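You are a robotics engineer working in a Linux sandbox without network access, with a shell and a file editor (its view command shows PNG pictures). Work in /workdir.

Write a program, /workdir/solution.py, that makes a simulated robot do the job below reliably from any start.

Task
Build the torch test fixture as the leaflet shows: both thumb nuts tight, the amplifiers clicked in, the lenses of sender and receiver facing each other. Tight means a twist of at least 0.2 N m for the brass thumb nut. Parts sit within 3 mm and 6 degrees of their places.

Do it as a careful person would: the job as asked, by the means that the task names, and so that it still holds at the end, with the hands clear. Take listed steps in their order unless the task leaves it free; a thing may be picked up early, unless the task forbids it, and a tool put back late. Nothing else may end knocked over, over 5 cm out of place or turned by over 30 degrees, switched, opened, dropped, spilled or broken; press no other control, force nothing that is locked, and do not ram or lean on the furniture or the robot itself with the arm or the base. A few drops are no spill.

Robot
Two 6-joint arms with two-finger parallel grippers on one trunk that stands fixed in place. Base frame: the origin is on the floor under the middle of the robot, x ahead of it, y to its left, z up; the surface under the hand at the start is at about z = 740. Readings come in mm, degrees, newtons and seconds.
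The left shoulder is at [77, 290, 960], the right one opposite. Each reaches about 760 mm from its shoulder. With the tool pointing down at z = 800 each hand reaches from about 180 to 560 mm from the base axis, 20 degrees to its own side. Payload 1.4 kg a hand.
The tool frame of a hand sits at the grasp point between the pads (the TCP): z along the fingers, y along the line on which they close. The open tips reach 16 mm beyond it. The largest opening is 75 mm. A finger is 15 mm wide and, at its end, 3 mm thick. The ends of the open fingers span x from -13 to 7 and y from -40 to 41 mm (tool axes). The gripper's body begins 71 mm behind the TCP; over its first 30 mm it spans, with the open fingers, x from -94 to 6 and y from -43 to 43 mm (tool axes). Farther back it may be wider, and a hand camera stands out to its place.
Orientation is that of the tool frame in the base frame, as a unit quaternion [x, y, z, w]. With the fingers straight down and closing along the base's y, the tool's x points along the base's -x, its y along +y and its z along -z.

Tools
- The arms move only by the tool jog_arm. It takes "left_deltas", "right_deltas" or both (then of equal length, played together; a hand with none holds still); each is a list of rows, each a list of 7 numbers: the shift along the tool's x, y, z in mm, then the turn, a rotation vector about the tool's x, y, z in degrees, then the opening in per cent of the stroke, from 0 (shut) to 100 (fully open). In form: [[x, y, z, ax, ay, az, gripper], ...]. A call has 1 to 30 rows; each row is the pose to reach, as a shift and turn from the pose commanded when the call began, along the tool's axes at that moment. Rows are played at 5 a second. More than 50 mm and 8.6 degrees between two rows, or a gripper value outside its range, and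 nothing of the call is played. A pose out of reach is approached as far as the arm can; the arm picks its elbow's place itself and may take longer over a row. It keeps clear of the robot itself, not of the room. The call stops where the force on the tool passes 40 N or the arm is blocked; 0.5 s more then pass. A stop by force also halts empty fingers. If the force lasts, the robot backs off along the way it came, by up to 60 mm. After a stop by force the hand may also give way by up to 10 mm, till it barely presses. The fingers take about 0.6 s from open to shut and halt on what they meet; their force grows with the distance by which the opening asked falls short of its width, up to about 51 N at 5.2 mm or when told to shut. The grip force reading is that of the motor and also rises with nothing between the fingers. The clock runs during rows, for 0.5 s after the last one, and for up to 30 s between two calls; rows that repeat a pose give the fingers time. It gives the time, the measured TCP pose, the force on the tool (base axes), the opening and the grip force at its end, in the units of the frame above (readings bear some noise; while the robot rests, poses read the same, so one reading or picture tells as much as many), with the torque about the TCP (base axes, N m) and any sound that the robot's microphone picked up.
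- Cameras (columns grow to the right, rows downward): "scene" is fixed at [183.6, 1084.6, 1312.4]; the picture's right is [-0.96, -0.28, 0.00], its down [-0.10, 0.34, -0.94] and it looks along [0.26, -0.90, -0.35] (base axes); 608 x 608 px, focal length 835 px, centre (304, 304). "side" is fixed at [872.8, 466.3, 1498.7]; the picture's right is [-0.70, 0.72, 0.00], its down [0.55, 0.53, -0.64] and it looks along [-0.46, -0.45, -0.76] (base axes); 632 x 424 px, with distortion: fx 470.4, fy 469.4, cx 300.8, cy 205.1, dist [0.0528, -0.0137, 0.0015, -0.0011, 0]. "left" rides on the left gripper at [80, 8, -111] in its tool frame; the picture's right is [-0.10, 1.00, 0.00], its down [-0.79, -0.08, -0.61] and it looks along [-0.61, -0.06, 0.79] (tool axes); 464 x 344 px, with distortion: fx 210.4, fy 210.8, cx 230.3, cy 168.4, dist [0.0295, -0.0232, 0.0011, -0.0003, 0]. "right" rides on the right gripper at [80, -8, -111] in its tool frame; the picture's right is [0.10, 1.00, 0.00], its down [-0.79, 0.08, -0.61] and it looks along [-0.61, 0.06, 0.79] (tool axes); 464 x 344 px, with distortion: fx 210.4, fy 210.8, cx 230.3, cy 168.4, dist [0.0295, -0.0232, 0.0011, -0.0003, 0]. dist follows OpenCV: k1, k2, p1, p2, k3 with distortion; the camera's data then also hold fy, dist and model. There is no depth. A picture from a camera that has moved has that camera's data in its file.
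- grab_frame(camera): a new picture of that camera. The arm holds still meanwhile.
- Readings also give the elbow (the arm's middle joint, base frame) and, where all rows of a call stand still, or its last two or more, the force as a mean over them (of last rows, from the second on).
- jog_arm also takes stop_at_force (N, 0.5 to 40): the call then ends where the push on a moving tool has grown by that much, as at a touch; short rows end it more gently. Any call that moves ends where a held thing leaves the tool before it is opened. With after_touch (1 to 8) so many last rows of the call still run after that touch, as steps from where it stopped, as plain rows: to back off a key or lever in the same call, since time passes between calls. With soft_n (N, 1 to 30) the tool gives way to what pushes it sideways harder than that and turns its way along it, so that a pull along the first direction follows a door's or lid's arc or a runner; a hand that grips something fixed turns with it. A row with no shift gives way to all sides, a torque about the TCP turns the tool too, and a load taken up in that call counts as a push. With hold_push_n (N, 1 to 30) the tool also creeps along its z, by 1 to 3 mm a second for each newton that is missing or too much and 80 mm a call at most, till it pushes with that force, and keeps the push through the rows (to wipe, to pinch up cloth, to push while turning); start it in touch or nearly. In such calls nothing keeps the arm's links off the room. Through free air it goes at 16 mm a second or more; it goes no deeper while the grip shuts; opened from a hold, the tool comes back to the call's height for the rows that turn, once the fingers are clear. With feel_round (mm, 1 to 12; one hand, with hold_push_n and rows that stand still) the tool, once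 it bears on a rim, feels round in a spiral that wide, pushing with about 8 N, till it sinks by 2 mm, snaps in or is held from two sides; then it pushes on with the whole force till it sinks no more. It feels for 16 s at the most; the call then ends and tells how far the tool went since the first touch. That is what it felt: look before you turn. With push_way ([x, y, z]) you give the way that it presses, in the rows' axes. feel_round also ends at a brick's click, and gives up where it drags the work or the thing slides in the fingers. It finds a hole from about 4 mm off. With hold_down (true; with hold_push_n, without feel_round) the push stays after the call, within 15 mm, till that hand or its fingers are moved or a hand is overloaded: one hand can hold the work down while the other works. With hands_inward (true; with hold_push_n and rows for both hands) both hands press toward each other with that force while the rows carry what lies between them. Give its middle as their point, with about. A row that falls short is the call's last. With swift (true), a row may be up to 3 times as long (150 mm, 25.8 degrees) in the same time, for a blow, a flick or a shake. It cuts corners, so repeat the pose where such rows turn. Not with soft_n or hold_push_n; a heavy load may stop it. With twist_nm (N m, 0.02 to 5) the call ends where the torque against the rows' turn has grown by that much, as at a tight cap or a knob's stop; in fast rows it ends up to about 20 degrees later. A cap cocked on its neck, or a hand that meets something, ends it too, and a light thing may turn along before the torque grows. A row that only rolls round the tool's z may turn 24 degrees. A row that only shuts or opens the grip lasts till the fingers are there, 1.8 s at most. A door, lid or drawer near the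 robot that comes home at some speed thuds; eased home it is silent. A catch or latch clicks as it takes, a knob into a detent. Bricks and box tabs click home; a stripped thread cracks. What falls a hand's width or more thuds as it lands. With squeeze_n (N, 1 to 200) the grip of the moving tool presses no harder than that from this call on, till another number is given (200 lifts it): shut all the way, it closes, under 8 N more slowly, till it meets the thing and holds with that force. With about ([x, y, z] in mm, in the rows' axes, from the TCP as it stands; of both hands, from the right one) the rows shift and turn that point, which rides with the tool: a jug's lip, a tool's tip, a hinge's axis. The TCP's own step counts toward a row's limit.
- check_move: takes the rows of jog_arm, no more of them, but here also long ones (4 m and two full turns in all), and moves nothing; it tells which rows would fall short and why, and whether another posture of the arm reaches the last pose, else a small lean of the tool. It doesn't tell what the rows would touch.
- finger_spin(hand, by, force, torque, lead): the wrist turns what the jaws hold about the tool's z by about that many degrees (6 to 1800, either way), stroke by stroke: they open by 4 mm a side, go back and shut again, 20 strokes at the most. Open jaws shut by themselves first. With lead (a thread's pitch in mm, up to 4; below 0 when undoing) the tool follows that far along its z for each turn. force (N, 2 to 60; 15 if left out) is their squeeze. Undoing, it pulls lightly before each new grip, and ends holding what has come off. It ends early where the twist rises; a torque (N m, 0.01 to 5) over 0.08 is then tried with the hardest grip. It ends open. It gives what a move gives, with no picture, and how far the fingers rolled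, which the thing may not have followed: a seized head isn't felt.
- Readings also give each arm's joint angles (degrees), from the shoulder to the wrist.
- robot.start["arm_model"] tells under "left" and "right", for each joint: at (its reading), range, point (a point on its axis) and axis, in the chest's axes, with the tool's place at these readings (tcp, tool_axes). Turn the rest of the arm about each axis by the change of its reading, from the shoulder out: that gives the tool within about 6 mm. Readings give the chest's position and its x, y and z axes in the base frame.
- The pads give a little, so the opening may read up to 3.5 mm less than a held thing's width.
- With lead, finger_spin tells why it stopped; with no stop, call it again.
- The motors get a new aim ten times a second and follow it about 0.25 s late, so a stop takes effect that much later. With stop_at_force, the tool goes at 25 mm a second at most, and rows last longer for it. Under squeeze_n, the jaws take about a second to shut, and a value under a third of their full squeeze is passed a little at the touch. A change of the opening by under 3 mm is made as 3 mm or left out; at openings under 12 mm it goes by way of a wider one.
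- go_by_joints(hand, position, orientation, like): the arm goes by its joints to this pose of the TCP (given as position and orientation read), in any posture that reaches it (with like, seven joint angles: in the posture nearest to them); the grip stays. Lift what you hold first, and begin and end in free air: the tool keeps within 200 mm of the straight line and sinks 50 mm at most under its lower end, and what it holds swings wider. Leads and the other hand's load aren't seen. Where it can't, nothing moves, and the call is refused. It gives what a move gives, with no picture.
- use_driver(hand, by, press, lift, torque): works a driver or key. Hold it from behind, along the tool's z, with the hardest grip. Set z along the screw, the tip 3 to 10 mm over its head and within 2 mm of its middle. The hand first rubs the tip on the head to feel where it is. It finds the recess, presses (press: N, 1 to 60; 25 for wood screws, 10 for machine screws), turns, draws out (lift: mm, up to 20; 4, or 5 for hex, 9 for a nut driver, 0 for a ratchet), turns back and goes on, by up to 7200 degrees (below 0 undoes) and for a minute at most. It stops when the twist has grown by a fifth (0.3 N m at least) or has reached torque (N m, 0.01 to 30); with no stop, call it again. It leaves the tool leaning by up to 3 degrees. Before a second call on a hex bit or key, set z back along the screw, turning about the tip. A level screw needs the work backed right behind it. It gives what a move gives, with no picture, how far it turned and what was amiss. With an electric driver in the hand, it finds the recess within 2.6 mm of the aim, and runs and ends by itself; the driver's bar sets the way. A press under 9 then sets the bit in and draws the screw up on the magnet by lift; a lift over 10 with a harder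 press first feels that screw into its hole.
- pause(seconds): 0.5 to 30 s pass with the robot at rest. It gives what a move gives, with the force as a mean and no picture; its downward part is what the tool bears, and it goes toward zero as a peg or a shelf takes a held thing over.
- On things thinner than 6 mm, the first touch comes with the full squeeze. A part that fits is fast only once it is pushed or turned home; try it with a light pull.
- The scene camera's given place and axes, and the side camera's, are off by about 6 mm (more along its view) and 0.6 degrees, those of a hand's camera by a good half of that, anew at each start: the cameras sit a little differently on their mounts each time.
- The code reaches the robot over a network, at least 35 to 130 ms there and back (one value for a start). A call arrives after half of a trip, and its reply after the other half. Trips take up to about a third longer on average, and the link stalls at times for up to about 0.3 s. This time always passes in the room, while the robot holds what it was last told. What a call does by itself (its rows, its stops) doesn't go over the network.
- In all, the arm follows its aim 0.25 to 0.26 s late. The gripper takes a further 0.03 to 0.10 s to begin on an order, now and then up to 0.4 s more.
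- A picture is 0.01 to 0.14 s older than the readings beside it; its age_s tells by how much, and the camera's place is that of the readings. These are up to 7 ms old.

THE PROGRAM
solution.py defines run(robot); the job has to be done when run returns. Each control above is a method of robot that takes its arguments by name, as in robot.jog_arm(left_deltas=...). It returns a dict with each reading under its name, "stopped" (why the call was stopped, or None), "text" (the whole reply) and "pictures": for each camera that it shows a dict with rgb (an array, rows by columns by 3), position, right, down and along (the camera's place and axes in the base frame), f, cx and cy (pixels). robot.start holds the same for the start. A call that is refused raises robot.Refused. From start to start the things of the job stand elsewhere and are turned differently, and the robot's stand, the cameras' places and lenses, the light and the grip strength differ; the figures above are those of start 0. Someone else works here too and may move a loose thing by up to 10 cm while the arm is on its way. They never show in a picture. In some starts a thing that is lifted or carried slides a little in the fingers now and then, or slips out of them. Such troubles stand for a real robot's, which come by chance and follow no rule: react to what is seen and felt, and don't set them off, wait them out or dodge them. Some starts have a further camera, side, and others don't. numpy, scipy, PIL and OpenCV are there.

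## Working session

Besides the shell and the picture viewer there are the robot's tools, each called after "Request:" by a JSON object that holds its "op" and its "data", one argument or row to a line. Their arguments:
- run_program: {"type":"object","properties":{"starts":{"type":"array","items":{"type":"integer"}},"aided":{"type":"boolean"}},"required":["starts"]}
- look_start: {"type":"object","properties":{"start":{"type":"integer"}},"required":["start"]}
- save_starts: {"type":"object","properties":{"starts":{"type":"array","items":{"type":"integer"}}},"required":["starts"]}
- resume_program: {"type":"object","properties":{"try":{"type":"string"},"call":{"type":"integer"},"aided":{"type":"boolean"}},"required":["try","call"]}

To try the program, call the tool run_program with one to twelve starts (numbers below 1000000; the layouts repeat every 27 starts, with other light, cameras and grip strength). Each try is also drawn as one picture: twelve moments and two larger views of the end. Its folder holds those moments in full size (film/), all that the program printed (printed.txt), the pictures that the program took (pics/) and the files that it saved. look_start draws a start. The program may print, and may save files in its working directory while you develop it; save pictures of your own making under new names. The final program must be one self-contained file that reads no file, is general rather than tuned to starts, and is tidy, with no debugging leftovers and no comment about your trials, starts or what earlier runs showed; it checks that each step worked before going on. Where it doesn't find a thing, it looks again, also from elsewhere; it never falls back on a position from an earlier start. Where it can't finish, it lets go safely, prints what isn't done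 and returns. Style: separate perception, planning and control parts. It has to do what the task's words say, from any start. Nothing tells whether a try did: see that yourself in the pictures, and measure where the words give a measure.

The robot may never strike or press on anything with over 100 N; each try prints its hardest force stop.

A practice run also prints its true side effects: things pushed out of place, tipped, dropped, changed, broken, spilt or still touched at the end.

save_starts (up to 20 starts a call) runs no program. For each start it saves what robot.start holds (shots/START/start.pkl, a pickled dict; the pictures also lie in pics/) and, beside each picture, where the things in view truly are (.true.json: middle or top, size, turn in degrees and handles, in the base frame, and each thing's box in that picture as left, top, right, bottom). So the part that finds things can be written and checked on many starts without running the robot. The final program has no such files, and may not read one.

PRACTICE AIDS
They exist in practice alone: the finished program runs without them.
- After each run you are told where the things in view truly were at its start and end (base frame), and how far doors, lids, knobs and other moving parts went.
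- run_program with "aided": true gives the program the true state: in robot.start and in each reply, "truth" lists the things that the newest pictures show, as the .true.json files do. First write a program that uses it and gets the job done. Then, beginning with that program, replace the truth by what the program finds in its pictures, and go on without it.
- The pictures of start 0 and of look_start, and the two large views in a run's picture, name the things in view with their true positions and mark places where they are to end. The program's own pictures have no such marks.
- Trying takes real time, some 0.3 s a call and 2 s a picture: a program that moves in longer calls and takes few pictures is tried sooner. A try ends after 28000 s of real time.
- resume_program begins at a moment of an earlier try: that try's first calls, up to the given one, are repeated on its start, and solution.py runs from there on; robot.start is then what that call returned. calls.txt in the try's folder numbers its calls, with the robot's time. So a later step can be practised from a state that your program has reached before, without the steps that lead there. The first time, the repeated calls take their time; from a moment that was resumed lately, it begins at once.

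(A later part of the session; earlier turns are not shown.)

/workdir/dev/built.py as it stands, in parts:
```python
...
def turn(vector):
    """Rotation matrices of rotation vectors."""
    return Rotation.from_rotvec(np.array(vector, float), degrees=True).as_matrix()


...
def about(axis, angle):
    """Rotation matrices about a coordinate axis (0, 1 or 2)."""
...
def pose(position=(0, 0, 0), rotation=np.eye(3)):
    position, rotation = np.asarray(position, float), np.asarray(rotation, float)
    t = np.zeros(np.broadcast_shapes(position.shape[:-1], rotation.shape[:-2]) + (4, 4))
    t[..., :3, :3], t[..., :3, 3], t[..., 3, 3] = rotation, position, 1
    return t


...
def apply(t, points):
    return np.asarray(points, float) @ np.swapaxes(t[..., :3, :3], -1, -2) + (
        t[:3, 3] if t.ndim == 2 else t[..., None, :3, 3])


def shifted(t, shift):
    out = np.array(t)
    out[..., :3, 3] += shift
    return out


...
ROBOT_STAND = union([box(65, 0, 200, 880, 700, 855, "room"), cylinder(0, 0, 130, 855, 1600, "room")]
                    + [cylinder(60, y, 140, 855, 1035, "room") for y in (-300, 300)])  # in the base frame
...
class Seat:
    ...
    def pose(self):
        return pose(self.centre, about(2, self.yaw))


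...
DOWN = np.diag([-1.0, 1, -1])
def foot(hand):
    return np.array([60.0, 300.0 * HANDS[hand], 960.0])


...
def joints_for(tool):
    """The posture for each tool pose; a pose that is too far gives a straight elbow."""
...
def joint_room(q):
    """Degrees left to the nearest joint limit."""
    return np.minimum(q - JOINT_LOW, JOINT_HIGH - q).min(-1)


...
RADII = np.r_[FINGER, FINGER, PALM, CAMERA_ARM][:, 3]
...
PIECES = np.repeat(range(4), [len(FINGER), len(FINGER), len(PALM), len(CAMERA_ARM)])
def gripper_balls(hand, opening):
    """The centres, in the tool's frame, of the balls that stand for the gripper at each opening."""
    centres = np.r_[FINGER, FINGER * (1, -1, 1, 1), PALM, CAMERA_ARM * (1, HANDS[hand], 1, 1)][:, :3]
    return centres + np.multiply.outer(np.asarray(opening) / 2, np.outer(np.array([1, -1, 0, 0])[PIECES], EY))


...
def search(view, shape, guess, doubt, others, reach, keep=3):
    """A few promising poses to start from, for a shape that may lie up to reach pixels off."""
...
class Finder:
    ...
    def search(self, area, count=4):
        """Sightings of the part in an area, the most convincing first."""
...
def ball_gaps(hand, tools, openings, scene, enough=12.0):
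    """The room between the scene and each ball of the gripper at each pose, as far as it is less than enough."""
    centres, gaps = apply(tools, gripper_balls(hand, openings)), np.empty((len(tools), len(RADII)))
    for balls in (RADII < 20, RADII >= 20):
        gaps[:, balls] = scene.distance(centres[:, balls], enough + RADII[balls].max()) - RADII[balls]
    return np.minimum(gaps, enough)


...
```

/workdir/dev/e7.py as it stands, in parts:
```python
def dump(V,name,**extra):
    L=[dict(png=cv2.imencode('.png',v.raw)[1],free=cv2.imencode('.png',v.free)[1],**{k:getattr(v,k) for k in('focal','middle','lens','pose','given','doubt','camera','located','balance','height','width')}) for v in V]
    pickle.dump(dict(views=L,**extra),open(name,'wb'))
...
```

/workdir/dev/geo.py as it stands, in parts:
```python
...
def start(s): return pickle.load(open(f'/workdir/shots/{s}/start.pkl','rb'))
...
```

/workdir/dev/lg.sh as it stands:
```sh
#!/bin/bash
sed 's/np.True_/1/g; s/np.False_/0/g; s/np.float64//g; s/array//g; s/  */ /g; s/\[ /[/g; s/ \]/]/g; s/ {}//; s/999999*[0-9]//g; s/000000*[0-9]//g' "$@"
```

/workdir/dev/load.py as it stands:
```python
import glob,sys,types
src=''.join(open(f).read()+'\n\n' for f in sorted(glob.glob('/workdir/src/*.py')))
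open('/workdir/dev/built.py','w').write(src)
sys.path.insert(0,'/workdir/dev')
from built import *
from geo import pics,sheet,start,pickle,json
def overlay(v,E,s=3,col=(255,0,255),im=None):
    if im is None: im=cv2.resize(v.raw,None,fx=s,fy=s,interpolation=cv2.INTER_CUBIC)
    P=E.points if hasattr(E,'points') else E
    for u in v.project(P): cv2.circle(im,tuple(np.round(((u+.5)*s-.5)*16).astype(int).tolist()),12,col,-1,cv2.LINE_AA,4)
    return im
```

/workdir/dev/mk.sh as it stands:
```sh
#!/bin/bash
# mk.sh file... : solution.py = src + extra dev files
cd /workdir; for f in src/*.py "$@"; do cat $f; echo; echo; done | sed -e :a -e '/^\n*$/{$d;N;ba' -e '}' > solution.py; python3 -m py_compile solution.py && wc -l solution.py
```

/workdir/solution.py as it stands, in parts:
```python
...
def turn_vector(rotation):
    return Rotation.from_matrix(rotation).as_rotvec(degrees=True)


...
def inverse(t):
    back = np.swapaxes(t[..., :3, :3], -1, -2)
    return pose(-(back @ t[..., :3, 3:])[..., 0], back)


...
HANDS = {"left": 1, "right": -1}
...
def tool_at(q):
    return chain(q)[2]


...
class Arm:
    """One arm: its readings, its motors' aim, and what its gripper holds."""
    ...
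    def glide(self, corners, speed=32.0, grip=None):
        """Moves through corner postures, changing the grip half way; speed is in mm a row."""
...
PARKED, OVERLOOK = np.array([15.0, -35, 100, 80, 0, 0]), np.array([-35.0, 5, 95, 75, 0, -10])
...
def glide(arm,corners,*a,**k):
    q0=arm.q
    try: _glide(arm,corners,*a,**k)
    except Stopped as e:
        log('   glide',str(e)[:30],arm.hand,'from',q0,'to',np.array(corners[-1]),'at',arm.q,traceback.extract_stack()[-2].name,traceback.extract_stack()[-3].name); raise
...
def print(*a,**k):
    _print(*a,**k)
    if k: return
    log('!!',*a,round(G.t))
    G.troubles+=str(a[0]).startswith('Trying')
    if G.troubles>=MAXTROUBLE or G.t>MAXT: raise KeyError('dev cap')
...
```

```bash
cd /workdir && ls runs/020_start87 | head -50; dev/lg.sh runs/020_start87/log.txt | sed -n 20,110p | cut -c1-230
```

```text
calls.txt
case_001_survey.pkl
case_002_sight_send.pkl
case_003_sight_buff.pkl
case_004_sight_buff.pkl
case_005_sight_buff.pkl
case_006_sight_hold.pkl
case_007_sight_hold.pkl
case_008_sight_hold.pkl
case_009_sight_hold.pkl
case_010_sight_buff.pkl
case_011_held_buff.pkl
case_012_held_buff.pkl
case_013_sight_buff.pkl
case_014_sight_buff.pkl
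case_015_held_buff.pkl
case_016_held_buff.pkl
case_017_sight_buff.pkl
case_018_sight_buff.pkl
case_019_sight_buff.pkl
case_020_held_buff.pkl
case_021_held_buff.pkl
case_022_held_buff.pkl
case_023_sight_buff.pkl
case_024_sight_buff.pkl
case_025_sight_buff.pkl
case_026_sight_buff.pkl
film
film.png
log.txt
pics
printed.txt
solution.py
 send ([-217 -232 752] 1.08 16.34 TRUE[-3.9 -1.4 0.7] t90/90 y-80)
 ampl ([-37.9 -255 755] 1.3 99 TRUE[-0.1 -0.0 -0.0] t90/90 y-135)
 ampl ([10.9 -220 755] 1.28 99 TRUE[0.1 0.3 -0.0] t90/90 y-97)
 nut ([80.0 204 757] 1.21 22.96 TRUE[-1.0 -1.0 -0.4] t0/6 y18)
 nut ([-6.3 307 753] 1.19 20.71 TRUE[-0.7 -1.0 -0.0] t90/90 y-4)
 buff ([52.4 285 758] 1.43 99 TRUE[-0.4 -0.7 -0.0] t0/0 y115)
 buff ([1.3 161 758] 1.45 99 TRUE[-0.3 -0.3 -0.0] t0/0 y139)
 buff ([-217 241 748] 1.06 99 TRUE[1.0 -0.2 -1.0] t90/90 y90)
 buff ([-216 86.8 752] 1.03 99 TRUE[1.6 0.2 -1.8] t0/9 y-128)
 gaug ([127 -116 756] 1.06 99 TRUE[-1.4 0.4 -0.4] t90/90 y90)
 rece ([-85.3 -78.3 761] 1.13 9.23 TRUE[-0.1 0.8 -0.0] t0/0 y34)
 hold ([-125 141 784] 1.04 92.59 TRUE[-0.1 0.0 -0.1] t0/0 y145)
 post ([-67.9 -174 781] 1.65 99 TRUE[-0.1 0.2 -0.0] t0/0 y-143)
 post ([137 47.9 749] 1.05 99 TRUE[0.0 0.1 0.1] t90/90 y126)
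SET UP 215.7 (scene side) | wall 420 cpu 69 rob 91 pic 18/27
== buff [-1.0 -35.0] t 216 call 97 | wall 420 cpu 69 rob 91 pic 18/27
 sight#10 buff Lss b 1.28 sh 0.58 lead 99 moved [0.1 -0.3 -0.0] 0 TRUE[-0.5 -0.4 -0.0] t0/0 y115
 pick left [52.5 284 758] cost 1.8 tilt 0 w 16
 at grasp [1.5 -0.2 1.6] [-0.3 0.2 0.0] n 3
 held#11 1 [-0.5 -0.1 0.0 -0.1 -0.8 -0.0] TRUE[-0.9 -0.4 1.3] t0/0 y115
 holding 13.9 None
 held#12 1 [0.2 -0.2 -0.3 0.0 0.2 -0.0] TRUE[-0.6 0.1 0.5] t0/1 y96
 carried True to [-1.0 -35.0 772] tilt 1 over 9.49
 peck 1 trim [0.2 0.5 0.1] 0 down 792.05 end [-0.9 0.8 6.5 -0.5 0.2 -0.2] sag [0.0 0.0 0.0]
 sink 1 [0.3 1.2 26.6 -0.7 -0.1 -0.6] of 31 n 2
 sight#13 buff Lss b 1.15 sh 0.5 lead 99 moved [-0.6 0.1 1.4] 0 TRUE[0.6 -0.1 -1.4] t0/0 y96
 SEATED buff [-0.4 0.1 0.0] 0 TRUE[0.0 0.0 0.0] t0/0 y96
== buff [33.0 115] t 263 call 128 | wall 466 cpu 73 rob 125 pic 25/37
 sight#14 buff Lss b 1.3 sh 0.58 lead 99 moved [-0.1 0.1 -0.0] 0 TRUE[-0.2 -0.4 -0.0] t0/0 y139
 pick left [1.2 161 758] cost 1.82 tilt 0 w 16
 at grasp [-0.3 -0.8 -0.3] [-0.0 -0.2 -0.1] n 5
 held#15 1 [0.6 -0.2 0.3 -0.0 -0.0 0.0] TRUE[0.0 -0.1 0.9] t0/0 y138
 holding 14.4 None
 held#16 1 [-0.2 -0.1 0.1 0.1 -0.8 0.0] TRUE[-0.3 0.1 0.8] t1/2 y61
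 carried True to [33.0 115 772] tilt 1 over 10.24
 peck 1 trim [-0.3 0.1 -0.1] 1 down 792.23 end [-0.9 -0.0 5.9 0.4 0.6 -0.6] sag [0.0 0.0 0.0]
 sink 1 [0.2 0.5 32.8 0.4 0.4 -0.7] of 31 n 1
 sight#17 buff Lss b 1.19 sh 0.55 lead 99 moved [-1.5 0.3 2.6] 0 TRUE[1.5 -0.3 -2.6] t0/0 y62
 SEATED buff [-0.7 0.2 0.0] 0 TRUE[0.0 0.0 0.0] t0/0 y62
== buff [-1.0 115] t 312 call 159 | wall 516 cpu 76 rob 163 pic 33/47
 sight#18 buff Lss b 1.18 sh 0.36 lead 99 moved [1.1 0.2 -1.8] 9 TRUE[0.4 -0.0 -0.0] t0/0 y-128
 sight#19 buff Lss b 1.31 sh 0.45 lead 99 moved [0.1 -0.2 0.0] 0 TRUE[0.3 0.1 -0.0] t0/0 y-128
 pick left [-214 86.9 750] cost 1.94 tilt 10 w 16
 at grasp [0.0 -0.5 0.4] [-1.0 -1.5 -0.3] n 5
 held#20 1 [0.0 -0.1 -0.0 0.0 -0.0 -0.0] TRUE[0.2 0.1 0.1] t0/0 y-128
 holding 14.2 None
 glide refused: it found no way there left from [-32.9 19.2 136 36.9 2.8 -9.1] to [-12.2 45.9 75.3 70.8 0.5 1.4] at [-32.9 12.2 133 52.8 2.7 -8.9] travel carry
!! Trying again: refused: it found no way there; nothing moved 341
 recover 341.4
 glide refused: it found no way there left from [-32.9 12.2 133 52.8 2.7 -8.9] to [-32.9 1.1 122 75.7 2.6 -8.8] at [-32.9 12.2 133 52.8 2.7 -8.9] withdraw back_off
!! Trying again: refused: it found no way there; nothing moved 343
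 recover 343.4
 glide refused: it found no way there left from [-32.9 12.2 133 52.8 2.7 -8.9] to [-32.9 1.1 121 75.7 2.6 -8.8] at [-33.0 20.8 135 45.1 2.6 -9.0] withdraw back_off
!! Trying again: refused: it found no way there; nothing moved 348
 recover 347.6
== buff [-1.0 115] t 358 call 195 | wall 557 cpu 79 rob 193 pic 38/54
 held#21 1 [-1.0 0.1 -1.0 -0.0 -11.4 0.0] TRUE[-0.3 0.5 1.6] t12/12 y172
 carried False to [-1.0 115 772] tilt 11 over 13.42
 held#22 1 [0.4 -0.1 -0.0 0.1 -1.4 0.0] TRUE[-0.0 -0.4 1.6] t2/2 y174
 carried True to [-1.0 115 772] tilt 23 over 11.42
 peck 1 trim [0.4 0.3 -0.0] 1 down 803.15 end [-0.4 1.2 8.2 1.1 0.6 -0.4] sag [-0.0 -0.0 0.0]
 sink 1 [0.4 0.4 45.8 1.1 0.4 -0.4] of 43 n 1
 sight#23 buff Lss b 1.19 sh 0.54 lead 99 moved [-0.2 -0.4 2.4] 0 TRUE[0.2 0.4 -2.4] t0/0 y173
 SEATED buff [-0.1 -0.2 0.0] 0 TRUE[0.0 0.0 0.0] t0/0 y173
== buff [33.0 -35.0] t 390 call 219 | wall 591 cpu 81 rob 218 pic 44/63
 sight#24 buff lss b 1.18 sh 0.46 lead 99 moved [0.1 0.9 0.0] 0 TRUE[0.9 -1.0 -1.0] t90/90 y90
 pick left [-217 242 748] cost 3.35 tilt 35 w 16
!! Trying again: the fingers do not get down to the part 407
 recover 406.6
== buff [33.0 -35.0] t 408 call 230 | wall 606 cpu 82 rob 230 pic 47/66
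 sight#25 buff lss b 1.16 sh 0.48 lead 99 moved [0.0 -0.2 0.0] 0 TRUE[0.9 -0.8 -1.0] t90/90 y90
 pick left [-217 242 748] cost 4.86 tilt 35 w 16
!! Trying again: the fingers do not get down to the part 418
 recover 417.8
== buff [33.0 -35.0] t 420 call 240 | wall 621 cpu 83 rob 241 pic 49/69
 sight#26 buff Lss b -0.12 sh 0.47 lead 99 moved [0.0 0.2 -0.0] 1 TRUE[0.9 -1.1 -1.0] t90/90 y90
 glide refused: it found no way there left from [14.7 13.7 145 29.9 -1.3 15.1] to [28.3 20.4 135 34.3 2.1 -10.0] at [14.7 5.6 140 51.2 -1.3 15.0] travel face
 glide refused: it found no way there left from [14.7 5.6 140 51.2 -1.3 15.0] to [15.0 -6.1 128 75.7 -1.3 15.2] at [14.7 5.6 140 51.3 -1.3 15.0] withdraw back_off
!! Trying again: refused: it found no way there; nothing moved 432
 recover 431.6
 glide refused: it found no way there left from [14.7 5.6 140 51.3 -1.3 15.0] to [15.0 -6.1 128 75.8 -1.4 15.2] at [14.7 17.4 144 38.7 -1.4 15.1] withdraw back_off
!! Trying again: refused: it found no way there; nothing moved 434
 recover 434.5
 glide the arm did not arrive left from [14.7 17.4 144 38.7 -1.4 15.1] to [15.1 -0.9 134 66.6 -1.5 15.4] at [14.8 29.0 141 37.3 -2.6 15.3] withdraw back_off
!! Trying again: the arm did not arrive 438
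 recover 438.5
!! Trying again: refused: it found no way there; nothing moved 438
 recover 438.5
!! Trying again: refused: it found no way there; nothing moved 438
 recover 438.5
!! Trying again: refused: it found no way there; nothing moved 438
```

View /workdir/runs/020_start87/film.png

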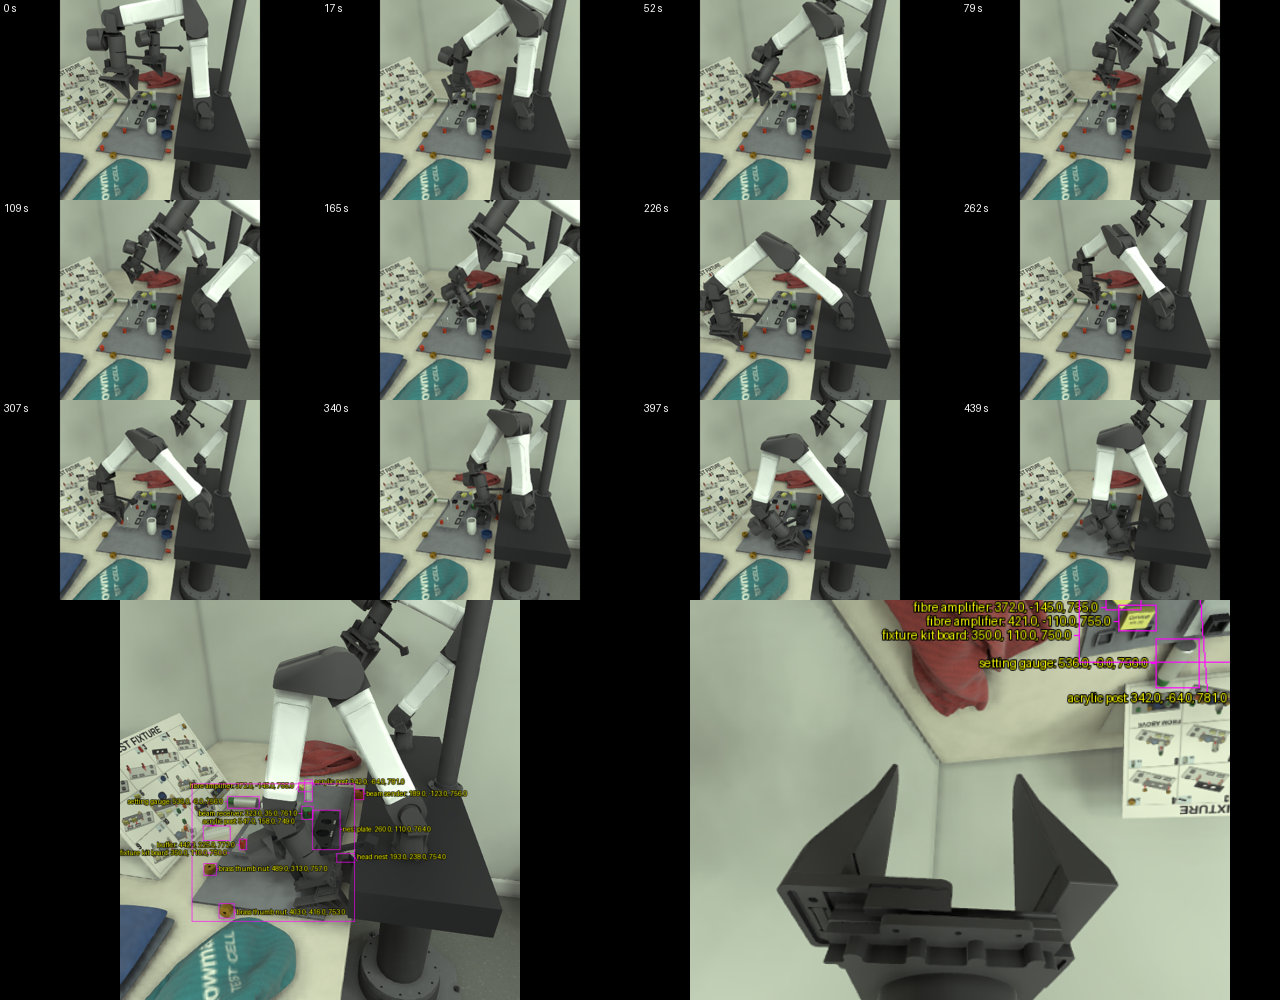

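```bash
cd /workdir && cp solution.py bak/solution_020.py && cp -r src bak/src_0930 && cat > dev/cm1.py <<'EOF'
def run(robot):
    import time
    A=Arm(robot,'left'); B=Arm(robot,'right'); A.partner,B.partner=B,A
    for a in (A,B): a.glide([PARKED*(HANDS[a.hand],1,1,1,1,1)],40,75)
    A.glide([np.array([0,10,100,70,0,0.])])
    def check(qs):
        m=inverse(tool_at(A.aim))@tool_at(np.array(qs,float))
        rows=np.c_[m[:,:3,3],turn_vector(m[:,:3,:3]),np.full(len(m),30)]
        t=time.time()
        try: r=robot.check_move(left_deltas=rows.tolist())
        except robot.Refused as e: print('REF',e); return
        print(round(time.time()-t,2),{k:v for k,v in r.items() if k!='pictures'})
    check([[-32.9,19.2,136,36.9,2.8,-9.1]])
    check([[-32.9,12.2,133,52.8,2.7,-8.9]])
    check([[-32.9,1.1,122,75.7,2.6,-8.8]])
    check([[14.7,5.6,140,51.2,-1.3,15],[15,-6.1,128,75.7,-1.3,15.2],[14.8,29,141,37.3,-2.6,15.3],[0,10,100,70,0,0.]])
    print(robot.start['arm_model']['left'])
EOF
dev/mk.sh dev/cm1.py
```

```text
2467 solution.py
```

Request:
{"op": "run_program", "data": {
  "starts": [87]
}}

```text
start 87: the program ran to its end; ended at 11 s after 9 calls; force stops 0; side effects: none; picture: runs/021_start87/film.png
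truly, at the start (base frame, mm): buffer middle [194.0, 351.0, 747.0], turned 90.0 degrees; buffer middle [196.0, 197.0, 750.0], turned -128.0 degrees; buffer middle [411.0, 271.0, 758.0], turned 139.0 degrees; buffer middle [462.0, 394.0, 758.0], turned 115.0 degrees; nest plate middle [260.0, 110.0, 764.0], turned -90.0 degrees; barrel holder middle [285.0, 251.0, 784.0], turned 145.0 degrees; head nest middle [212.0, 272.0, 762.0], turned 109.0 degrees; setting gauge middle [536.0, -6.0, 756.0], turned 90.0 degrees; acrylic post middle [342.0, -64.0, 781.0], turned -143.0 degrees; beam sender middle [189.0, -123.0, 756.0], turned -80.0 degrees; acrylic post middle [547.0, 158.0, 749.0], turned 126.0 degrees; beam receiver middle [323.0, 35.0, 761.0], turned 34.0 degrees; brass thumb nut middle [489.0, 313.0, 757.0], turned 18.0 degrees; brass thumb nut middle [403.0, 416.0, 753.0], turned -4.0 degrees; fibre amplifier middle [421.0, -110.0, 755.0], turned -97.0 degrees; fibre amplifier middle [372.0, -145.0, 755.0], turned -135.0 degrees
truly, at the end (base frame, mm): buffer middle [194.0, 351.0, 747.0], turned 90.0 degrees; buffer middle [196.0, 197.0, 750.0], turned -128.0 degrees; buffer middle [411.0, 271.0, 758.0], turned 139.0 degrees; buffer middle [462.0, 394.0, 758.0], turned 115.0 degrees; nest plate middle [260.0, 110.0, 764.0], turned -90.0 degrees; barrel holder middle [285.0, 251.0, 784.0], turned 145.0 degrees; head nest middle [212.0, 272.0, 762.0], turned 109.0 degrees; setting gauge middle [536.0, -6.0, 756.0], turned 90.0 degrees; acrylic post middle [342.0, -64.0, 781.0], turned -143.0 degrees; beam sender middle [189.0, -123.0, 756.0], turned -80.0 degrees; acrylic post middle [547.0, 158.0, 749.0], turned 126.0 degrees; beam receiver middle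 [323.0, 35.0, 761.0], turned 34.0 degrees; brass thumb nut middle [489.0, 313.0, 757.0], turned 18.0 degrees; brass thumb nut middle [403.0, 416.0, 753.0], turned -4.0 degrees; fibre amplifier middle [421.0, -110.0, 755.0], turned -97.0 degrees; fibre amplifier middle [372.0, -145.0, 755.0], turned -135.0 degrees
0.08 {'stopped': None, 'text': 'every row is in reach', 'every row is in reach': ''}
0.1 {'stopped': None, 'text': "left hand would fall short: row 1 (row 1: the arm would meet the robot's body; short by 18.0 mm and 2.0 degrees; no clear posture reaches the last pose from here)", 'left hand would fall short': "row 1 (row 1: the arm would meet the robot's body; short by 18.0 mm and 2.0 degrees; no clear posture reaches the last pose from here)"}
0.08 {'stopped': None, 'text': 'every row is in reach', 'every row is in reach': ''}
0.19 {'stopped': None, 'text': "left hand would fall short: row 2, 3 (row 2: the arm would meet the robot's body; short by 83.0 mm and 0.0 degrees; another posture of the arm reaches the last pose)", 'left hand would fall short': "row 2, 3 (row 2: the arm would meet the robot's body; short by 83.0 mm and 0.0 degrees; another posture of the arm reaches the last pose)"}
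{'at': [-3.16, 10.44, 0.0, 89.43, 79.91, 90.6, -4.63], 'range': [[-148.0, 173.0], [-88.0, 118.0], [0.0, 0.0], [2.0, 175.0], [-88.0, 88.0], [2.0, 178.0], [-118.0, 118.0]], 'point': [[60.0, 300.0, -40.9], [80.0, 301.1, 0.0], [80.0, 301.1, 0.0], [127.8, 303.7, 259.6], [379.0, 317.6, 276.7], [418.7, 319.8, 202.9], [379.4, 318.0, 167.4]], 'axis': [[0.0, 0.0, -1.0], [-0.0551, 0.9985, 0.0], [0.0, 0.0, 0.0], [-0.0551, 0.9985, 0.0], [-0.0551, 0.9985, 0.0], [0.9985, 0.0551, 0.0036], [-0.0031, -0.0107, 0.9999]], 'slides': [False, False, False, False, False, False, False], 'tcp': [335.8, 320.5, 36.3], 'tool_axes': [[-0.9997, 0.0257, -0.0028], [0.0257, 0.9996, 0.0108], [0.0031, 0.0107, -0.9999]]}
```

```bash
cd /workdir && cat > dev/cm1.py <<'EOF'
def run(robot):
    import time,pickle,re
    A=Arm(robot,'left'); B=Arm(robot,'right'); A.partner,B.partner=B,A
    for a in (A,B): a.glide([PARKED*(HANDS[a.hand],1,1,1,1,1)],40,75)
    A.glide([np.array([0,20,100,55,0,0.])])
    rng=np.random.default_rng(int(robot.start['left_position'][0]*10)); out=[]; t0=time.time()
    here=inverse(tool_at(A.aim)); scene=ROBOT_STAND
    while time.time()-t0<240:
        p=rng.uniform((130,-80,740),(330,520,rng.choice([800,800,1050])))
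        tilt=rng.uniform(0,55); az=rng.uniform(0,360)
        R=turn(tilt*about(2,az)[:,0])@about(2,rng.uniform(-180,180))@DOWN
        T=pose(p,R); q=joints_for(shifted(T,-foot('left')))
        if joint_room(q)<1 or q[2]>172: continue
        op=rng.choice([25,45,75.])
        g=ball_gaps('left',T[None],np.array([op]),scene,80.).min()
        if not -25<g<45: continue
        T1=shifted(T,(110,0,0)); q1=joints_for(shifted(T1,-foot('left')))
        if joint_room(q1)<1: continue
        m=here@shifted(np.array([T1,T]),-foot('left'))
        rows=np.c_[m[:,:3,3],turn_vector(m[:,:3,:3]),np.full(len(m),op/.75)]
        r=robot.check_move(left_deltas=rows.tolist())
        out.append((T,q,op,r['text']))
    pickle.dump(out,open('cm.pkl','wb')); print(len(out))
EOF
dev/mk.sh dev/cm1.py; python3 - <<'EOF'
import cv2,numpy as np
ims=[cv2.resize(cv2.imread(f'/workdir/shots/{s}/pics/000_scene.png'),(400,400)) for s in (0,2,3,5,6,9,13,20)]
cv2.imwrite('/workdir/v/stands.png',np.concatenate([np.concatenate(ims[:4],1),np.concatenate(ims[4:],1)]))
EOF
```

```text
2473 solution.py
```

Request:
{"op": "run_program", "data": {
  "starts": [87,83]
}}

```text
start 87: the program ran to its end; ended at 161 s after 2267 calls; force stops 0; side effects: none; picture: runs/022_start87/film.png
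truly, at the start (base frame, mm): buffer middle [194.0, 351.0, 747.0], turned 90.0 degrees; buffer middle [196.0, 197.0, 750.0], turned -128.0 degrees; buffer middle [411.0, 271.0, 758.0], turned 139.0 degrees; buffer middle [462.0, 394.0, 758.0], turned 115.0 degrees; nest plate middle [260.0, 110.0, 764.0], turned -90.0 degrees; barrel holder middle [285.0, 251.0, 784.0], turned 145.0 degrees; head nest middle [212.0, 272.0, 762.0], turned 109.0 degrees; setting gauge middle [536.0, -6.0, 756.0], turned 90.0 degrees; acrylic post middle [342.0, -64.0, 781.0], turned -143.0 degrees; beam sender middle [189.0, -123.0, 756.0], turned -80.0 degrees; acrylic post middle [547.0, 158.0, 749.0], turned 126.0 degrees; beam receiver middle [323.0, 35.0, 761.0], turned 34.0 degrees; brass thumb nut middle [489.0, 313.0, 757.0], turned 18.0 degrees; brass thumb nut middle [403.0, 416.0, 753.0], turned -4.0 degrees; fibre amplifier middle [421.0, -110.0, 755.0], turned -97.0 degrees; fibre amplifier middle [372.0, -145.0, 755.0], turned -135.0 degrees
truly, at the end (base frame, mm): buffer middle [194.0, 351.0, 747.0], turned 90.0 degrees; buffer middle [196.0, 197.0, 750.0], turned -128.0 degrees; buffer middle [411.0, 271.0, 758.0], turned 139.0 degrees; buffer middle [462.0, 394.0, 758.0], turned 115.0 degrees; nest plate middle [260.0, 110.0, 764.0], turned -90.0 degrees; barrel holder middle [285.0, 251.0, 784.0], turned 145.0 degrees; head nest middle [212.0, 272.0, 762.0], turned 109.0 degrees; setting gauge middle [536.0, -6.0, 756.0], turned 90.0 degrees; acrylic post middle [342.0, -64.0, 781.0], turned -143.0 degrees; beam sender middle [189.0, -123.0, 756.0], turned -80.0 degrees; acrylic post middle [547.0, 158.0, 749.0], turned 126.0 degrees; beam receiver middle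 [323.0, 35.0, 761.0], turned 34.0 degrees; brass thumb nut middle [489.0, 313.0, 757.0], turned 18.0 degrees; brass thumb nut middle [403.0, 416.0, 753.0], turned -4.0 degrees; fibre amplifier middle [421.0, -110.0, 755.0], turned -97.0 degrees; fibre amplifier middle [372.0, -145.0, 755.0], turned -135.0 degrees
2262

start 83: the program ran to its end; ended at 237 s after 1924 calls; force stops 0; side effects: none; picture: runs/022_start83/film.png
truly, at the start (base frame, mm): buffer middle [245.0, 6.0, 750.0], turned -133.0 degrees; buffer middle [371.0, -120.0, 758.0], turned 108.0 degrees; buffer middle [252.0, -79.0, 750.0], turned -70.0 degrees; buffer middle [448.0, 93.0, 758.0], turned -89.0 degrees; nest plate middle [310.0, -90.0, 764.0], turned -90.0 degrees; barrel holder middle [618.0, 167.0, 761.0], turned -90.0 degrees; head nest middle [354.0, 50.0, 762.0], turned -93.0 degrees; setting gauge middle [338.0, -282.0, 794.0], turned 2.0 degrees; acrylic post middle [376.0, -184.0, 781.0], turned 91.0 degrees; beam sender middle [418.0, -277.0, 761.0], turned 96.0 degrees; acrylic post middle [289.0, -319.0, 781.0], turned -111.0 degrees; beam receiver middle [435.0, -393.0, 758.0], turned 13.0 degrees; brass thumb nut middle [561.0, -135.0, 753.0], turned 83.0 degrees; brass thumb nut middle [400.0, 210.0, 753.0], turned 11.0 degrees; fibre amplifier middle [558.0, -264.0, 751.0], turned -76.0 degrees; fibre amplifier middle [247.0, -276.0, 751.0], turned 98.0 degrees
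truly, at the end (base frame, mm): buffer middle [245.0, 6.0, 750.0], turned -133.0 degrees; buffer middle [371.0, -120.0, 758.0], turned 108.0 degrees; buffer middle [252.0, -79.0, 750.0], turned -70.0 degrees; buffer middle [448.0, 93.0, 758.0], turned -89.0 degrees; nest plate middle [310.0, -90.0, 764.0], turned -90.0 degrees; barrel holder middle [618.0, 167.0, 761.0], turned -90.0 degrees; head nest middle [354.0, 50.0, 762.0], turned -93.0 degrees; setting gauge middle [338.0, -282.0, 794.0], turned 2.0 degrees; acrylic post middle [376.0, -184.0, 781.0], turned 91.0 degrees; beam sender middle [418.0, -277.0, 761.0], turned 96.0 degrees; acrylic post middle [289.0, -319.0, 781.0], turned -111.0 degrees; beam receiver middle [435.0, -393.0, 758.0], turned 13.0 degrees; brass thumb nut middle [561.0, -135.0, 753.0], turned 83.0 degrees; brass thumb nut middle [400.0, 210.0, 753.0], turned 11.0 degrees; fibre amplifier middle [558.0, -264.0, 751.0], turned -76.0 degrees; fibre amplifier middle [247.0, -276.0, 751.0], turned 98.0 degrees
1919
```

View /workdir/v/stands.png

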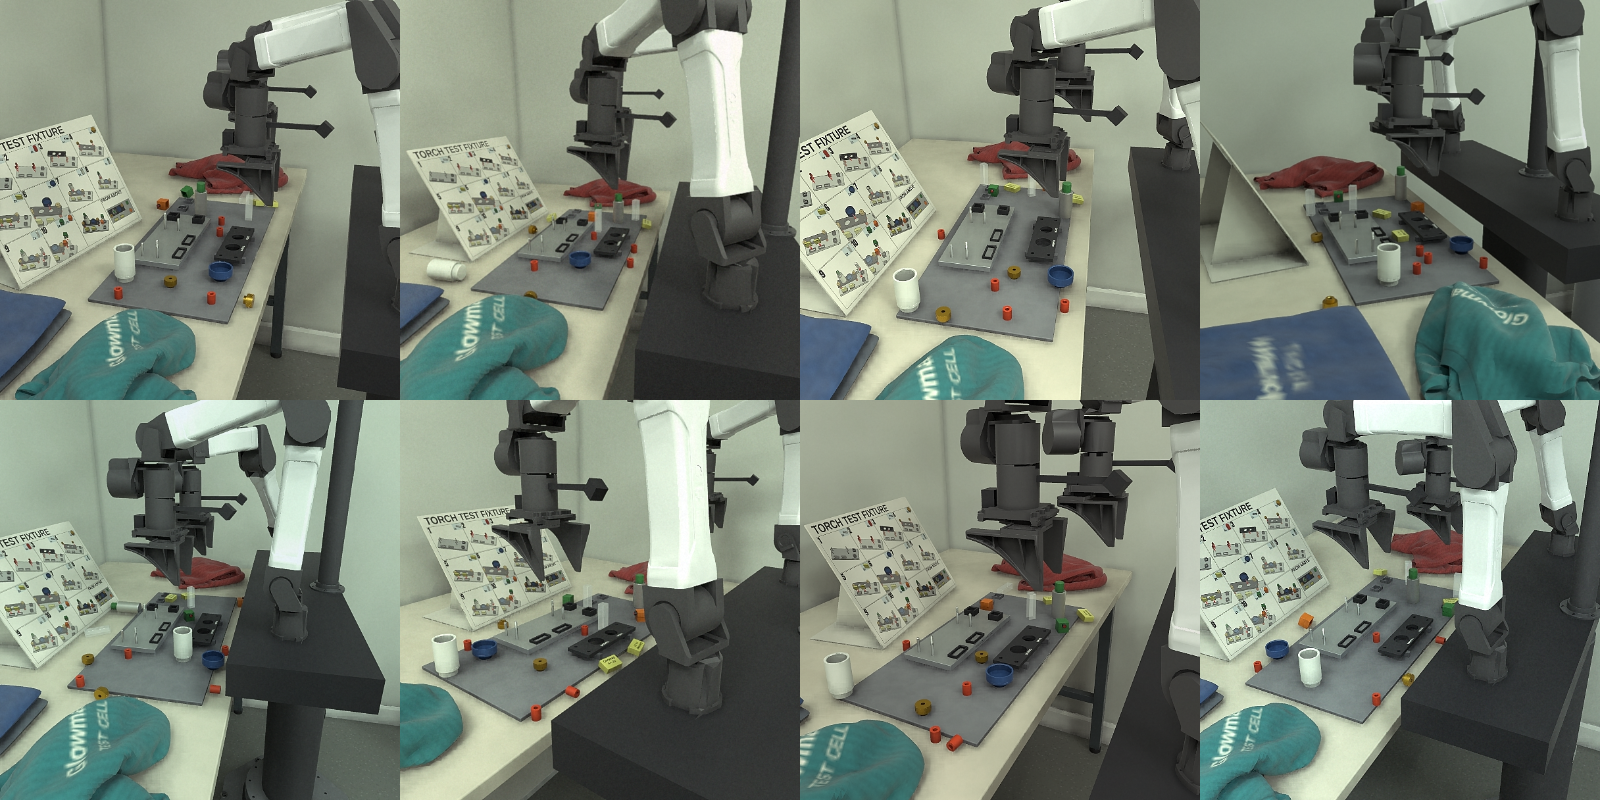

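```bash
cd /workdir/dev && export OMP_NUM_THREADS=1 && cat > cm2.py <<'EOF'
from cs import *
import collections
D=sum((pickle.load(open(f'/workdir/runs/022_start{s}/cm.pkl','rb')) for s in (87,83)),[])
print(collections.Counter(re.sub(r'[\d.]+ (mm|deg)','N',d[3])[:110] for d in D).most_common(12))
S=[d for d in D if 'every' in d[3] or 'short: row 2 (' in d[3] and 'body' in d[3]]
T=np.array([d[0] for d in S]); op=np.array([d[2] for d in S]); bad=np.array(['every' not in d[3] for d in S]); Q=np.array([d[1] for d in S])
short=np.array([float(re.search(r'short by ([\d.]+)',d[3])[1]) if b else 0 for d,b in zip(S,bad)])
pickle.dump((T,op,bad,Q,short),open('cm.pkl','wb'))
print(len(S),bad.mean())
G=np.array([ball_gaps('left',T,op,ROBOT_STAND[i:i+1],80.) for i in (0,1,3)])
g=G.min((0,2)); who=PIECES[G.min(0).argmin(1)]; obj=G.min(2).argmin(0)
for o in range(3):
  for w in range(4):
    m=(obj==o)&(who==w)
    print(o,w,' '.join(f'{lo}:{bad[m&(g>=lo)&(g<lo+5)].sum()}/{(m&(g>=lo)&(g<lo+5)).sum()}' for lo in range(-25,45,5)))
EOF
python3 cm2.py
```

```text
[('every row is in reach', 2710), ("left hand would fall short: row 2 (row 2: the arm would meet the robot's body; short by N and Nrees; no clear ", 1448), ("left hand would fall short: row 1, 2 (row 1: the arm would meet the robot's body; short by N and Nrees; no cle", 14), ("left hand would fall short: row 2 (row 2: the arm would meet the robot's body; short by N and Nrees; another p", 7), ('left hand would fall short: row 1, 2 (row 1: joint 6 at its end (1 is at the shoulder); short by N and Nrees; ', 2)]
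4165 0.34933973589435774
0 0 -25:58/62 -20:56/58 -15:53/62 -10:43/53 -5:34/49 0:19/45 5:18/60 10:8/49 15:1/59 20:0/48 25:0/53 30:0/43 35:0/38 40:0/48
0 1 -25:86/86 -20:78/79 -15:72/73 -10:54/67 -5:48/75 0:26/51 5:31/72 10:10/76 15:4/60 20:1/64 25:0/56 30:0/58 35:0/52 40:0/51
0 2 -25:36/36 -20:40/41 -15:32/35 -10:40/50 -5:38/50 0:27/36 5:38/53 10:22/44 15:11/53 20:0/38 25:0/42 30:0/42 35:0/53 40:0/45
0 3 -25:77/77 -20:71/72 -15:89/91 -10:85/119 -5:64/129 0:10/95 5:1/119 10:0/106 15:0/124 20:0/109 25:0/117 30:0/105 35:0/104 40:0/92
1 0 -25:0/0 -20:0/0 -15:0/0 -10:0/0 -5:0/0 0:0/0 5:0/0 10:0/0 15:0/0 20:0/0 25:0/0 30:0/0 35:0/0 40:0/0
1 1 -25:0/0 -20:0/0 -15:0/0 -10:0/0 -5:0/0 0:0/0 5:0/1 10:0/0 15:0/1 20:0/1 25:0/0 30:0/0 35:0/0 40:0/1
1 2 -25:0/3 -20:1/3 -15:1/8 -10:0/5 -5:1/3 0:0/2 5:0/6 10:0/1 15:0/3 20:0/3 25:0/5 30:0/7 35:0/1 40:0/2
1 3 -25:1/1 -20:0/1 -15:0/1 -10:0/5 -5:0/1 0:0/3 5:0/2 10:0/3 15:0/5 20:0/4 25:0/1 30:0/1 35:0/4 40:0/2
2 0 -25:1/1 -20:2/2 -15:2/2 -10:0/0 -5:1/4 0:1/2 5:0/2 10:0/2 15:0/1 20:0/5 25:0/3 30:0/4 35:0/2 40:0/8
2 1 -25:2/2 -20:2/2 -15:1/2 -10:2/3 -5:0/1 0:0/3 5:0/1 10:0/2 15:0/6 20:0/4 25:0/1 30:0/1 35:0/4 40:0/5
2 2 -25:3/3 -20:1/1 -15:1/3 -10:4/4 -5:0/3 0:0/3 5:0/6 10:0/5 15:0/4 20:0/7 25:0/6 30:0/4 35:0/4 40:0/5
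2 3 -25:18/20 -20:12/16 -15:8/15 -10:4/21 -5:4/18 0:0/20 5:1/16 10:0/17 15:0/10 20:0/13 25:0/14 30:0/12 35:0/14 40:0/12
```

```bash
cd /workdir/dev && export OMP_NUM_THREADS=1 && cat > cm3.py <<'EOF'
from cs import *
from scipy.optimize import minimize
T,op,bad,Q,short=pickle.load(open('cm.pkl','rb'))
def boxd(C,xf,top,bot,hy):
    o=np.stack([C[...,0]-xf,np.abs(C[...,1])-hy,np.abs(C[...,2]-(top+bot)/2)-(top-bot)/2],-1); return np.linalg.norm(np.maximum(o,0),axis=-1)+np.minimum(o.max(-1),0)
def cyld(C,cx,r,top):
    o=np.stack([np.hypot(C[...,0]-cx,C[...,1]-300)-r,C[...,2]-top,850-C[...,2]],-1); return np.linalg.norm(np.maximum(o,0),axis=-1)+np.minimum(o.max(-1),0)
for name,O in (('given',op),('open',op*0+75)):
    C=apply(T,gripper_balls('left',O))
    def gap(p):
        m=np.array([0,0,p[4],p[5]])[PIECES]
        return (np.minimum(boxd(C,*p[:4]),cyld(C,60,p[6],p[7]))-RADII-m).min(1)
    def loss(p): return np.logaddexp(0,np.where(bad,1,-1)*gap(p)/2).clip(0,5).sum()
    r=minimize(loss,[172,850,790,440,5,-10,60,1000],method='Powell',options=dict(xtol=.05,ftol=1e-3)); g=gap(r.x)
    print(name,r.x,r.fun,'err',(bad!=(g<0)).mean())
    print(' '.join(f'{lo}:{bad[(g>=lo)&(g<lo+2)].sum()}/{((g>=lo)&(g<lo+2)).sum()}' for lo in range(-14,16,2)), 'far',bad[g>16].sum(),(~bad[g<-14]).sum())
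EOF
time python3 cm3.py
```

```text
given [ 170.5  855.9  789.6  435.1    6.2   -6.4   59.7 1025.2] 913.1167510293496 err 0.0794717887154862
-14:98/104 -12:117/124 -10:88/98 -8:99/120 -6:86/113 -4:88/127 -2:86/135 0:62/123 2:35/116 4:23/132 6:11/115 8:12/119 10:6/138 12:6/124 14:1/138 far 1 15
open [ 165.3  852.   795.2  432.9    3.4   -1.6   54.9 1026.8] 595.346482458112 err 0.05738295318127251
-14:93/94 -12:112/114 -10:118/123 -8:116/120 -6:117/133 -4:90/121 -2:70/124 0:51/126 2:27/106 4:21/101 6:9/107 8:6/134 10:4/155 12:3/117 14:1/122 far 1 3
real	0m39.459s
user	0m37.492s
sys	0m1.842s
```

```bash
cd /workdir && dev/lg.sh runs/020_start83/log.txt | awk '/== ampl/{f=1} f' | sed -n 1,95p | cut -c1-200
```

```text
== ampl [-41.8 15.0] t 1217 call 605 | wall 1513 cpu 97 rob 1097 pic 103/141
 sight#45 ampl Rss b 1.02 sh 0.43 lead 61 moved [0.2 0.3 0.4] 4 TRUE[4.5 0.2 -5.3] t90/74 y-76
 pick right [98.5 -173 752] cost 4.21 tilt 39 w 40
 at grasp [0.6 0.9 1.2] [0.2 -0.1 0.1] n 4
 held#46 1 [3.3 0.0 2.2 -0.3 -2.4 0.6] TRUE[4.7 2.2 -1.1] t90/76 y-77
 holding 38.9 None
 held#47 1 [2.2 0.4 1.2 -0.3 8.3 0.0] TRUE[-2.9 1.7 -7.5] t15/8 y50
 carried False to [-110 -0.0 762] tilt 37 over 10.99
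 held#48 1 [-6.5 0.0 3.2 -0.0 -20.7 -0.0] TRUE[-0.0 0.2 -0.4] t23/22 y51
 carried False to [-110 0.0 762] tilt 28 over 3.86
 held#49 1 [-0.3 -0.1 0.4 0.2 -2.0 -0.1] TRUE[-0.7 0.6 -0.7] t0/1 y70
 carried True to [-110 -0.0 762] tilt 51 over 38.2
 glide the arm did not arrive right from [64.2 34.8 129 8.1 50.5 -106] to [64.9 42.4 129 0.9 51.5 -105] at [64.4 36.6 129 5.1 50.6 -106] reach set_down
!! Trying again: the arm did not arrive 1280
 recover 1280.5
== ampl [-41.8 15.0] t 1284 call 642 | wall 1574 cpu 105 rob 1137 pic 115/154
 held#50 1 [0.3 -0.2 0.6 0.2 1.9 -0.0] TRUE[-0.1 -0.9 0.0] t91/89 y-31
 carried True to [-170 240 755] tilt 39 over 11.96
 sight#51 ampl Rss b 1.2 sh 0.48 lead 35 moved [0.9 1.3 -0.0] 0 TRUE[0.1 -0.7 0.0] t90/90 y-30
== ampl [-41.8 15.0] t 1310 call 658 | wall 1599 cpu 107 rob 1154 pic 120/160
 sight#52 ampl Lss b 1.32 sh 0.55 lead 70 moved [0.2 -0.6 -0.0] 0 TRUE[-0.0 -0.1 0.1] t90/90 y-30
 pick left [-170 239 755] cost 5.03 tilt 35 w 40
 at grasp [0.1 -1.1 1.6] [0.3 0.2 0.1] n 5
 held#53 1 [-1.3 -0.5 0.6 0.2 -1.4 -0.2] TRUE[-0.5 -0.2 1.0] t90/89 y-30
 holding 39 None
 held#54 1 [0.6 0.3 -2.5 0.0 0.7 -0.0] TRUE[-0.5 0.0 -1.4] t1/1 y70
 carried True to [-110 0.0 762] tilt 55 over 14.85
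 sight#55 ampl Lss b 1.36 sh 0.59 lead 51 moved [-0.2 0.3 0.1] 1 TRUE[-0.7 0.8 -0.6] t0/0 y69
== ampl [-41.8 15.0] t 1377 call 691 | wall 1659 cpu 114 rob 1198 pic 129/170
 sight#56 ampl Rss b 1.25 sh 0.56 lead 76 moved [-0.0 0.2 0.0] 0 TRUE[-0.7 0.6 -0.6] t0/0 y69
 pick right [-110 1.4 762] cost 1.85 tilt 0 w 40
 at grasp [0.3 -1.6 -0.1] [-0.1 -0.0 -0.2] n 3
 held#57 1 [-0.3 0.4 0.2 -0.1 1.2 -0.1] TRUE[-1.7 -0.0 0.6] t0/1 y69
 holding 39 None
 held#58 1 [1.2 0.0 -0.8 -0.1 -2.0 0.1] TRUE[-0.8 -0.2 -0.6] t3/3 y91
 carried True to [-41.8 15.0 776] tilt 2 over 12.1
 peck 1 trim [-0.8 -0.9 -0.2] 3 down 767.76 end [-0.1 -0.3 4.5 0.7 -0.9 -0.5] sag [-0.1 0.0 0.0]
 press 9 z 761.94 F TRUE[-0.6 -0.2 1.6] t0/1 y90
 press 13 z 761.45 F TRUE[-0.1 -0.8 2.1] t0/1 y90
 heard snap 1475
 press 17 z 760 F TRUE[-0.2 -0.7 2.5] t0/1 y90
 sink 1 [0.3 -0.5 8.0 1.0 -1.1 -0.6] of 6 n 10
 sight#59 ampl Rss b 1.3 sh 0.6 lead 11 moved [-0.4 0.2 0.4] 0 TRUE[0.2 -0.2 0.1] t0/0 y90
 SEATED ampl [-0.2 0.1 0.0] 0 TRUE[-0.2 0.0 0.5] t0/0 y90
== ampl [-41.8 85.0] t 1481 call 732 | wall 2163 cpu 148 rob 1651 pic 176/183
 sight#60 ampl Rss b 1.33 sh 0.44 lead 45 moved [-1.0 -1.1 -0.4] 5 TRUE[-0.4 0.0 -0.8] t72/74 y95
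 pick right [-215 -186 752] cost 9.41 tilt 21 w 27
 STOP stopped in row 5 (right hand): the force on the tool passed its limit at 47 N (the readings are from after the stop); the commanded pose is now the me 1508.9 call 746
 glide stopped in row 5 (right hand): right from [40.8 5.2 159 11.8 20.4 -58.1] to [39.6 14.3 159 4.4 20.9 -60.0] at [41.2 11.1 157 8.2 21.7 -58.5] reach close_in
!! Trying again: stopped in row 5 (right hand): the force on the tool passed its limit at 47 N (the readings are from after the stop); the commanded pose is now the measured one 1509
 recover 1508.9
== ampl [-41.8 85.0] t 1512 call 748 | wall 2182 cpu 151 rob 1665 pic 179/186
 glide the arm did not arrive right from [42.4 -1.9 157 21.8 21.7 -57.8] to [32.4 -14.4 161 22.8 11.3 -68.8] at [41.5 -3.5 157 21.8 19.7 -59.6] travel hover_over
!! Trying again: the arm did not arrive 1520
 recover 1520
== ampl [-41.8 85.0] t 1523 call 755 | wall 2190 cpu 153 rob 1671 pic 179/186
 sight#61 ampl Rss b 1.19 sh 0.52 lead 45 moved [-2.4 2.0 -4.8] 18 TRUE[-0.0 0.0 -0.0] t90/90 y86
!! Trying again: no hand can get hold of the fibre amplifier 1533
 recover 1532.9
 glide the arm did not arrive right from [32.4 -14.4 161 22.4 10.7 -69.1] to [33.7 -23.7 161 29.4 11.3 -68.7] at [32.6 -17.0 161 25.5 10.9 -69.2] withdraw back_off
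!! Trying again: the arm did not arrive 1541
 recover 1541.1
== ampl [-41.8 85.0] t 1544 call 769 | wall 2208 cpu 156 rob 1683 pic 181/189
!! Trying again: no hand can get hold of the fibre amplifier 1544
 recover 1544.1
== ampl [-41.8 85.0] t 1548 call 770 | wall 2211 cpu 157 rob 1685 pic 181/189
!! Trying again: no hand can get hold of the fibre amplifier 1548
 recover 1547.8
== ampl [-41.8 85.0] t 1551 call 771 | wall 2213 cpu 158 rob 1686 pic 181/189
!! Trying again: no hand can get hold of the fibre amplifier 1551
 recover 1550.9
SKIPPING ampl
== nest [16.0 12.0] t 1556 call 772 | wall 2217 cpu 160 rob 1688 pic 181/189
 sight#62 nest Rss b 1.28 sh 0.63 lead 99 moved [0.3 -0.3 0.1] 1 TRUE[-0.0 -0.5 -1.6] t0/2 y-93
 pick right [-106 140 764] cost 2.16 tilt 5 w 50
 at grasp [1.3 -1.5 -0.4] [0.1 -0.0 -0.0] n 3
 held#63 1 [-0.1 0.3 -0.4 0.7 -0.9 -0.0] TRUE[-0.4 -0.6 -1.7] t0/2 y-93
 holding 49 None
 held#64 1 [0.0 -0.1 -0.0 0.1 3.9 -0.0] TRUE[-0.0 0.6 -1.8] t2/3 y-23
 carried True to [16.0 11.9 792] tilt 5 over 10.81
 peck 0 trim [0.7 0.2 -0.1] 3 down 790.75 end [1.0 -0.2 -0.1 0.9 -1.7 -0.4] sag [0.1 0.0 0.0]
 peck 0 trim [0.4 0.2 -0.1] 2 down 790.6 end [0.6 -0.6 0.1 0.8 -1.7 -0.6] sag [0.2 0.0 0.0]
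 held#65 1 [0.1 0.0 -0.1 0.0 0.4 -0.0] TRUE[-0.7 1.2 -1.5] t2/2 y-23
 peck 0 trim [-0.4 -0.4 0.0] 2 down 791.38 end [-1.2 0.6 -0.7 1.4 -1.0 -0.5] sag [0.1 0.0 0.0]
 peck 1 trim [0.4 0.2 0.0] 0 down 790.55 end [-0.6 0.5 5.4 1.3 -2.2 -0.4] sag [0.1 0.0 0.0]
 sink 1 [-0.8 1.6 10.6 1.5 -2.5 -0.4] of 11.5 n 1
 sight#66 nest Rss b 1.12 sh 0.52 lead 63 moved [-0.1 -1.0 0.4] 0 TRUE[-0.9 0.2 -0.9] t0/0 y-24
 SEATED nest [-0.1 -0.6 0.0] 0 TRUE[-1.0 -1.0 -0.5] t0/0 y-24
== hold [16.0 68.0] t 1661 call 828 | wall 2313 cpu 162 rob 1772 pic 191/202
 sight#67 hold lss b 1.18 sh 0.6 lead 99 moved [0.6 -0.1 0.0] 0 TRUE[-1.3 -0.6 -0.0] t90/90 y-90
 pick left [159 258 761] cost 5.71 tilt 33 w 42
 at grasp [1.7 -1.1 0.8] [-0.1 0.4 -0.1] n 4
 held#68 0 [0.3 -0.5 -0.6 -0.2 -0.6 -0.4] TRUE[-1.7 1.0 -0.7] t90/90 y-89
 holding 40.9 None
 held#69 1 [0.0 -0.1 0.6 -0.4 -0.8 -0.7] TRUE[-0.2 -0.5 -0.7] t90/89 y-50
```

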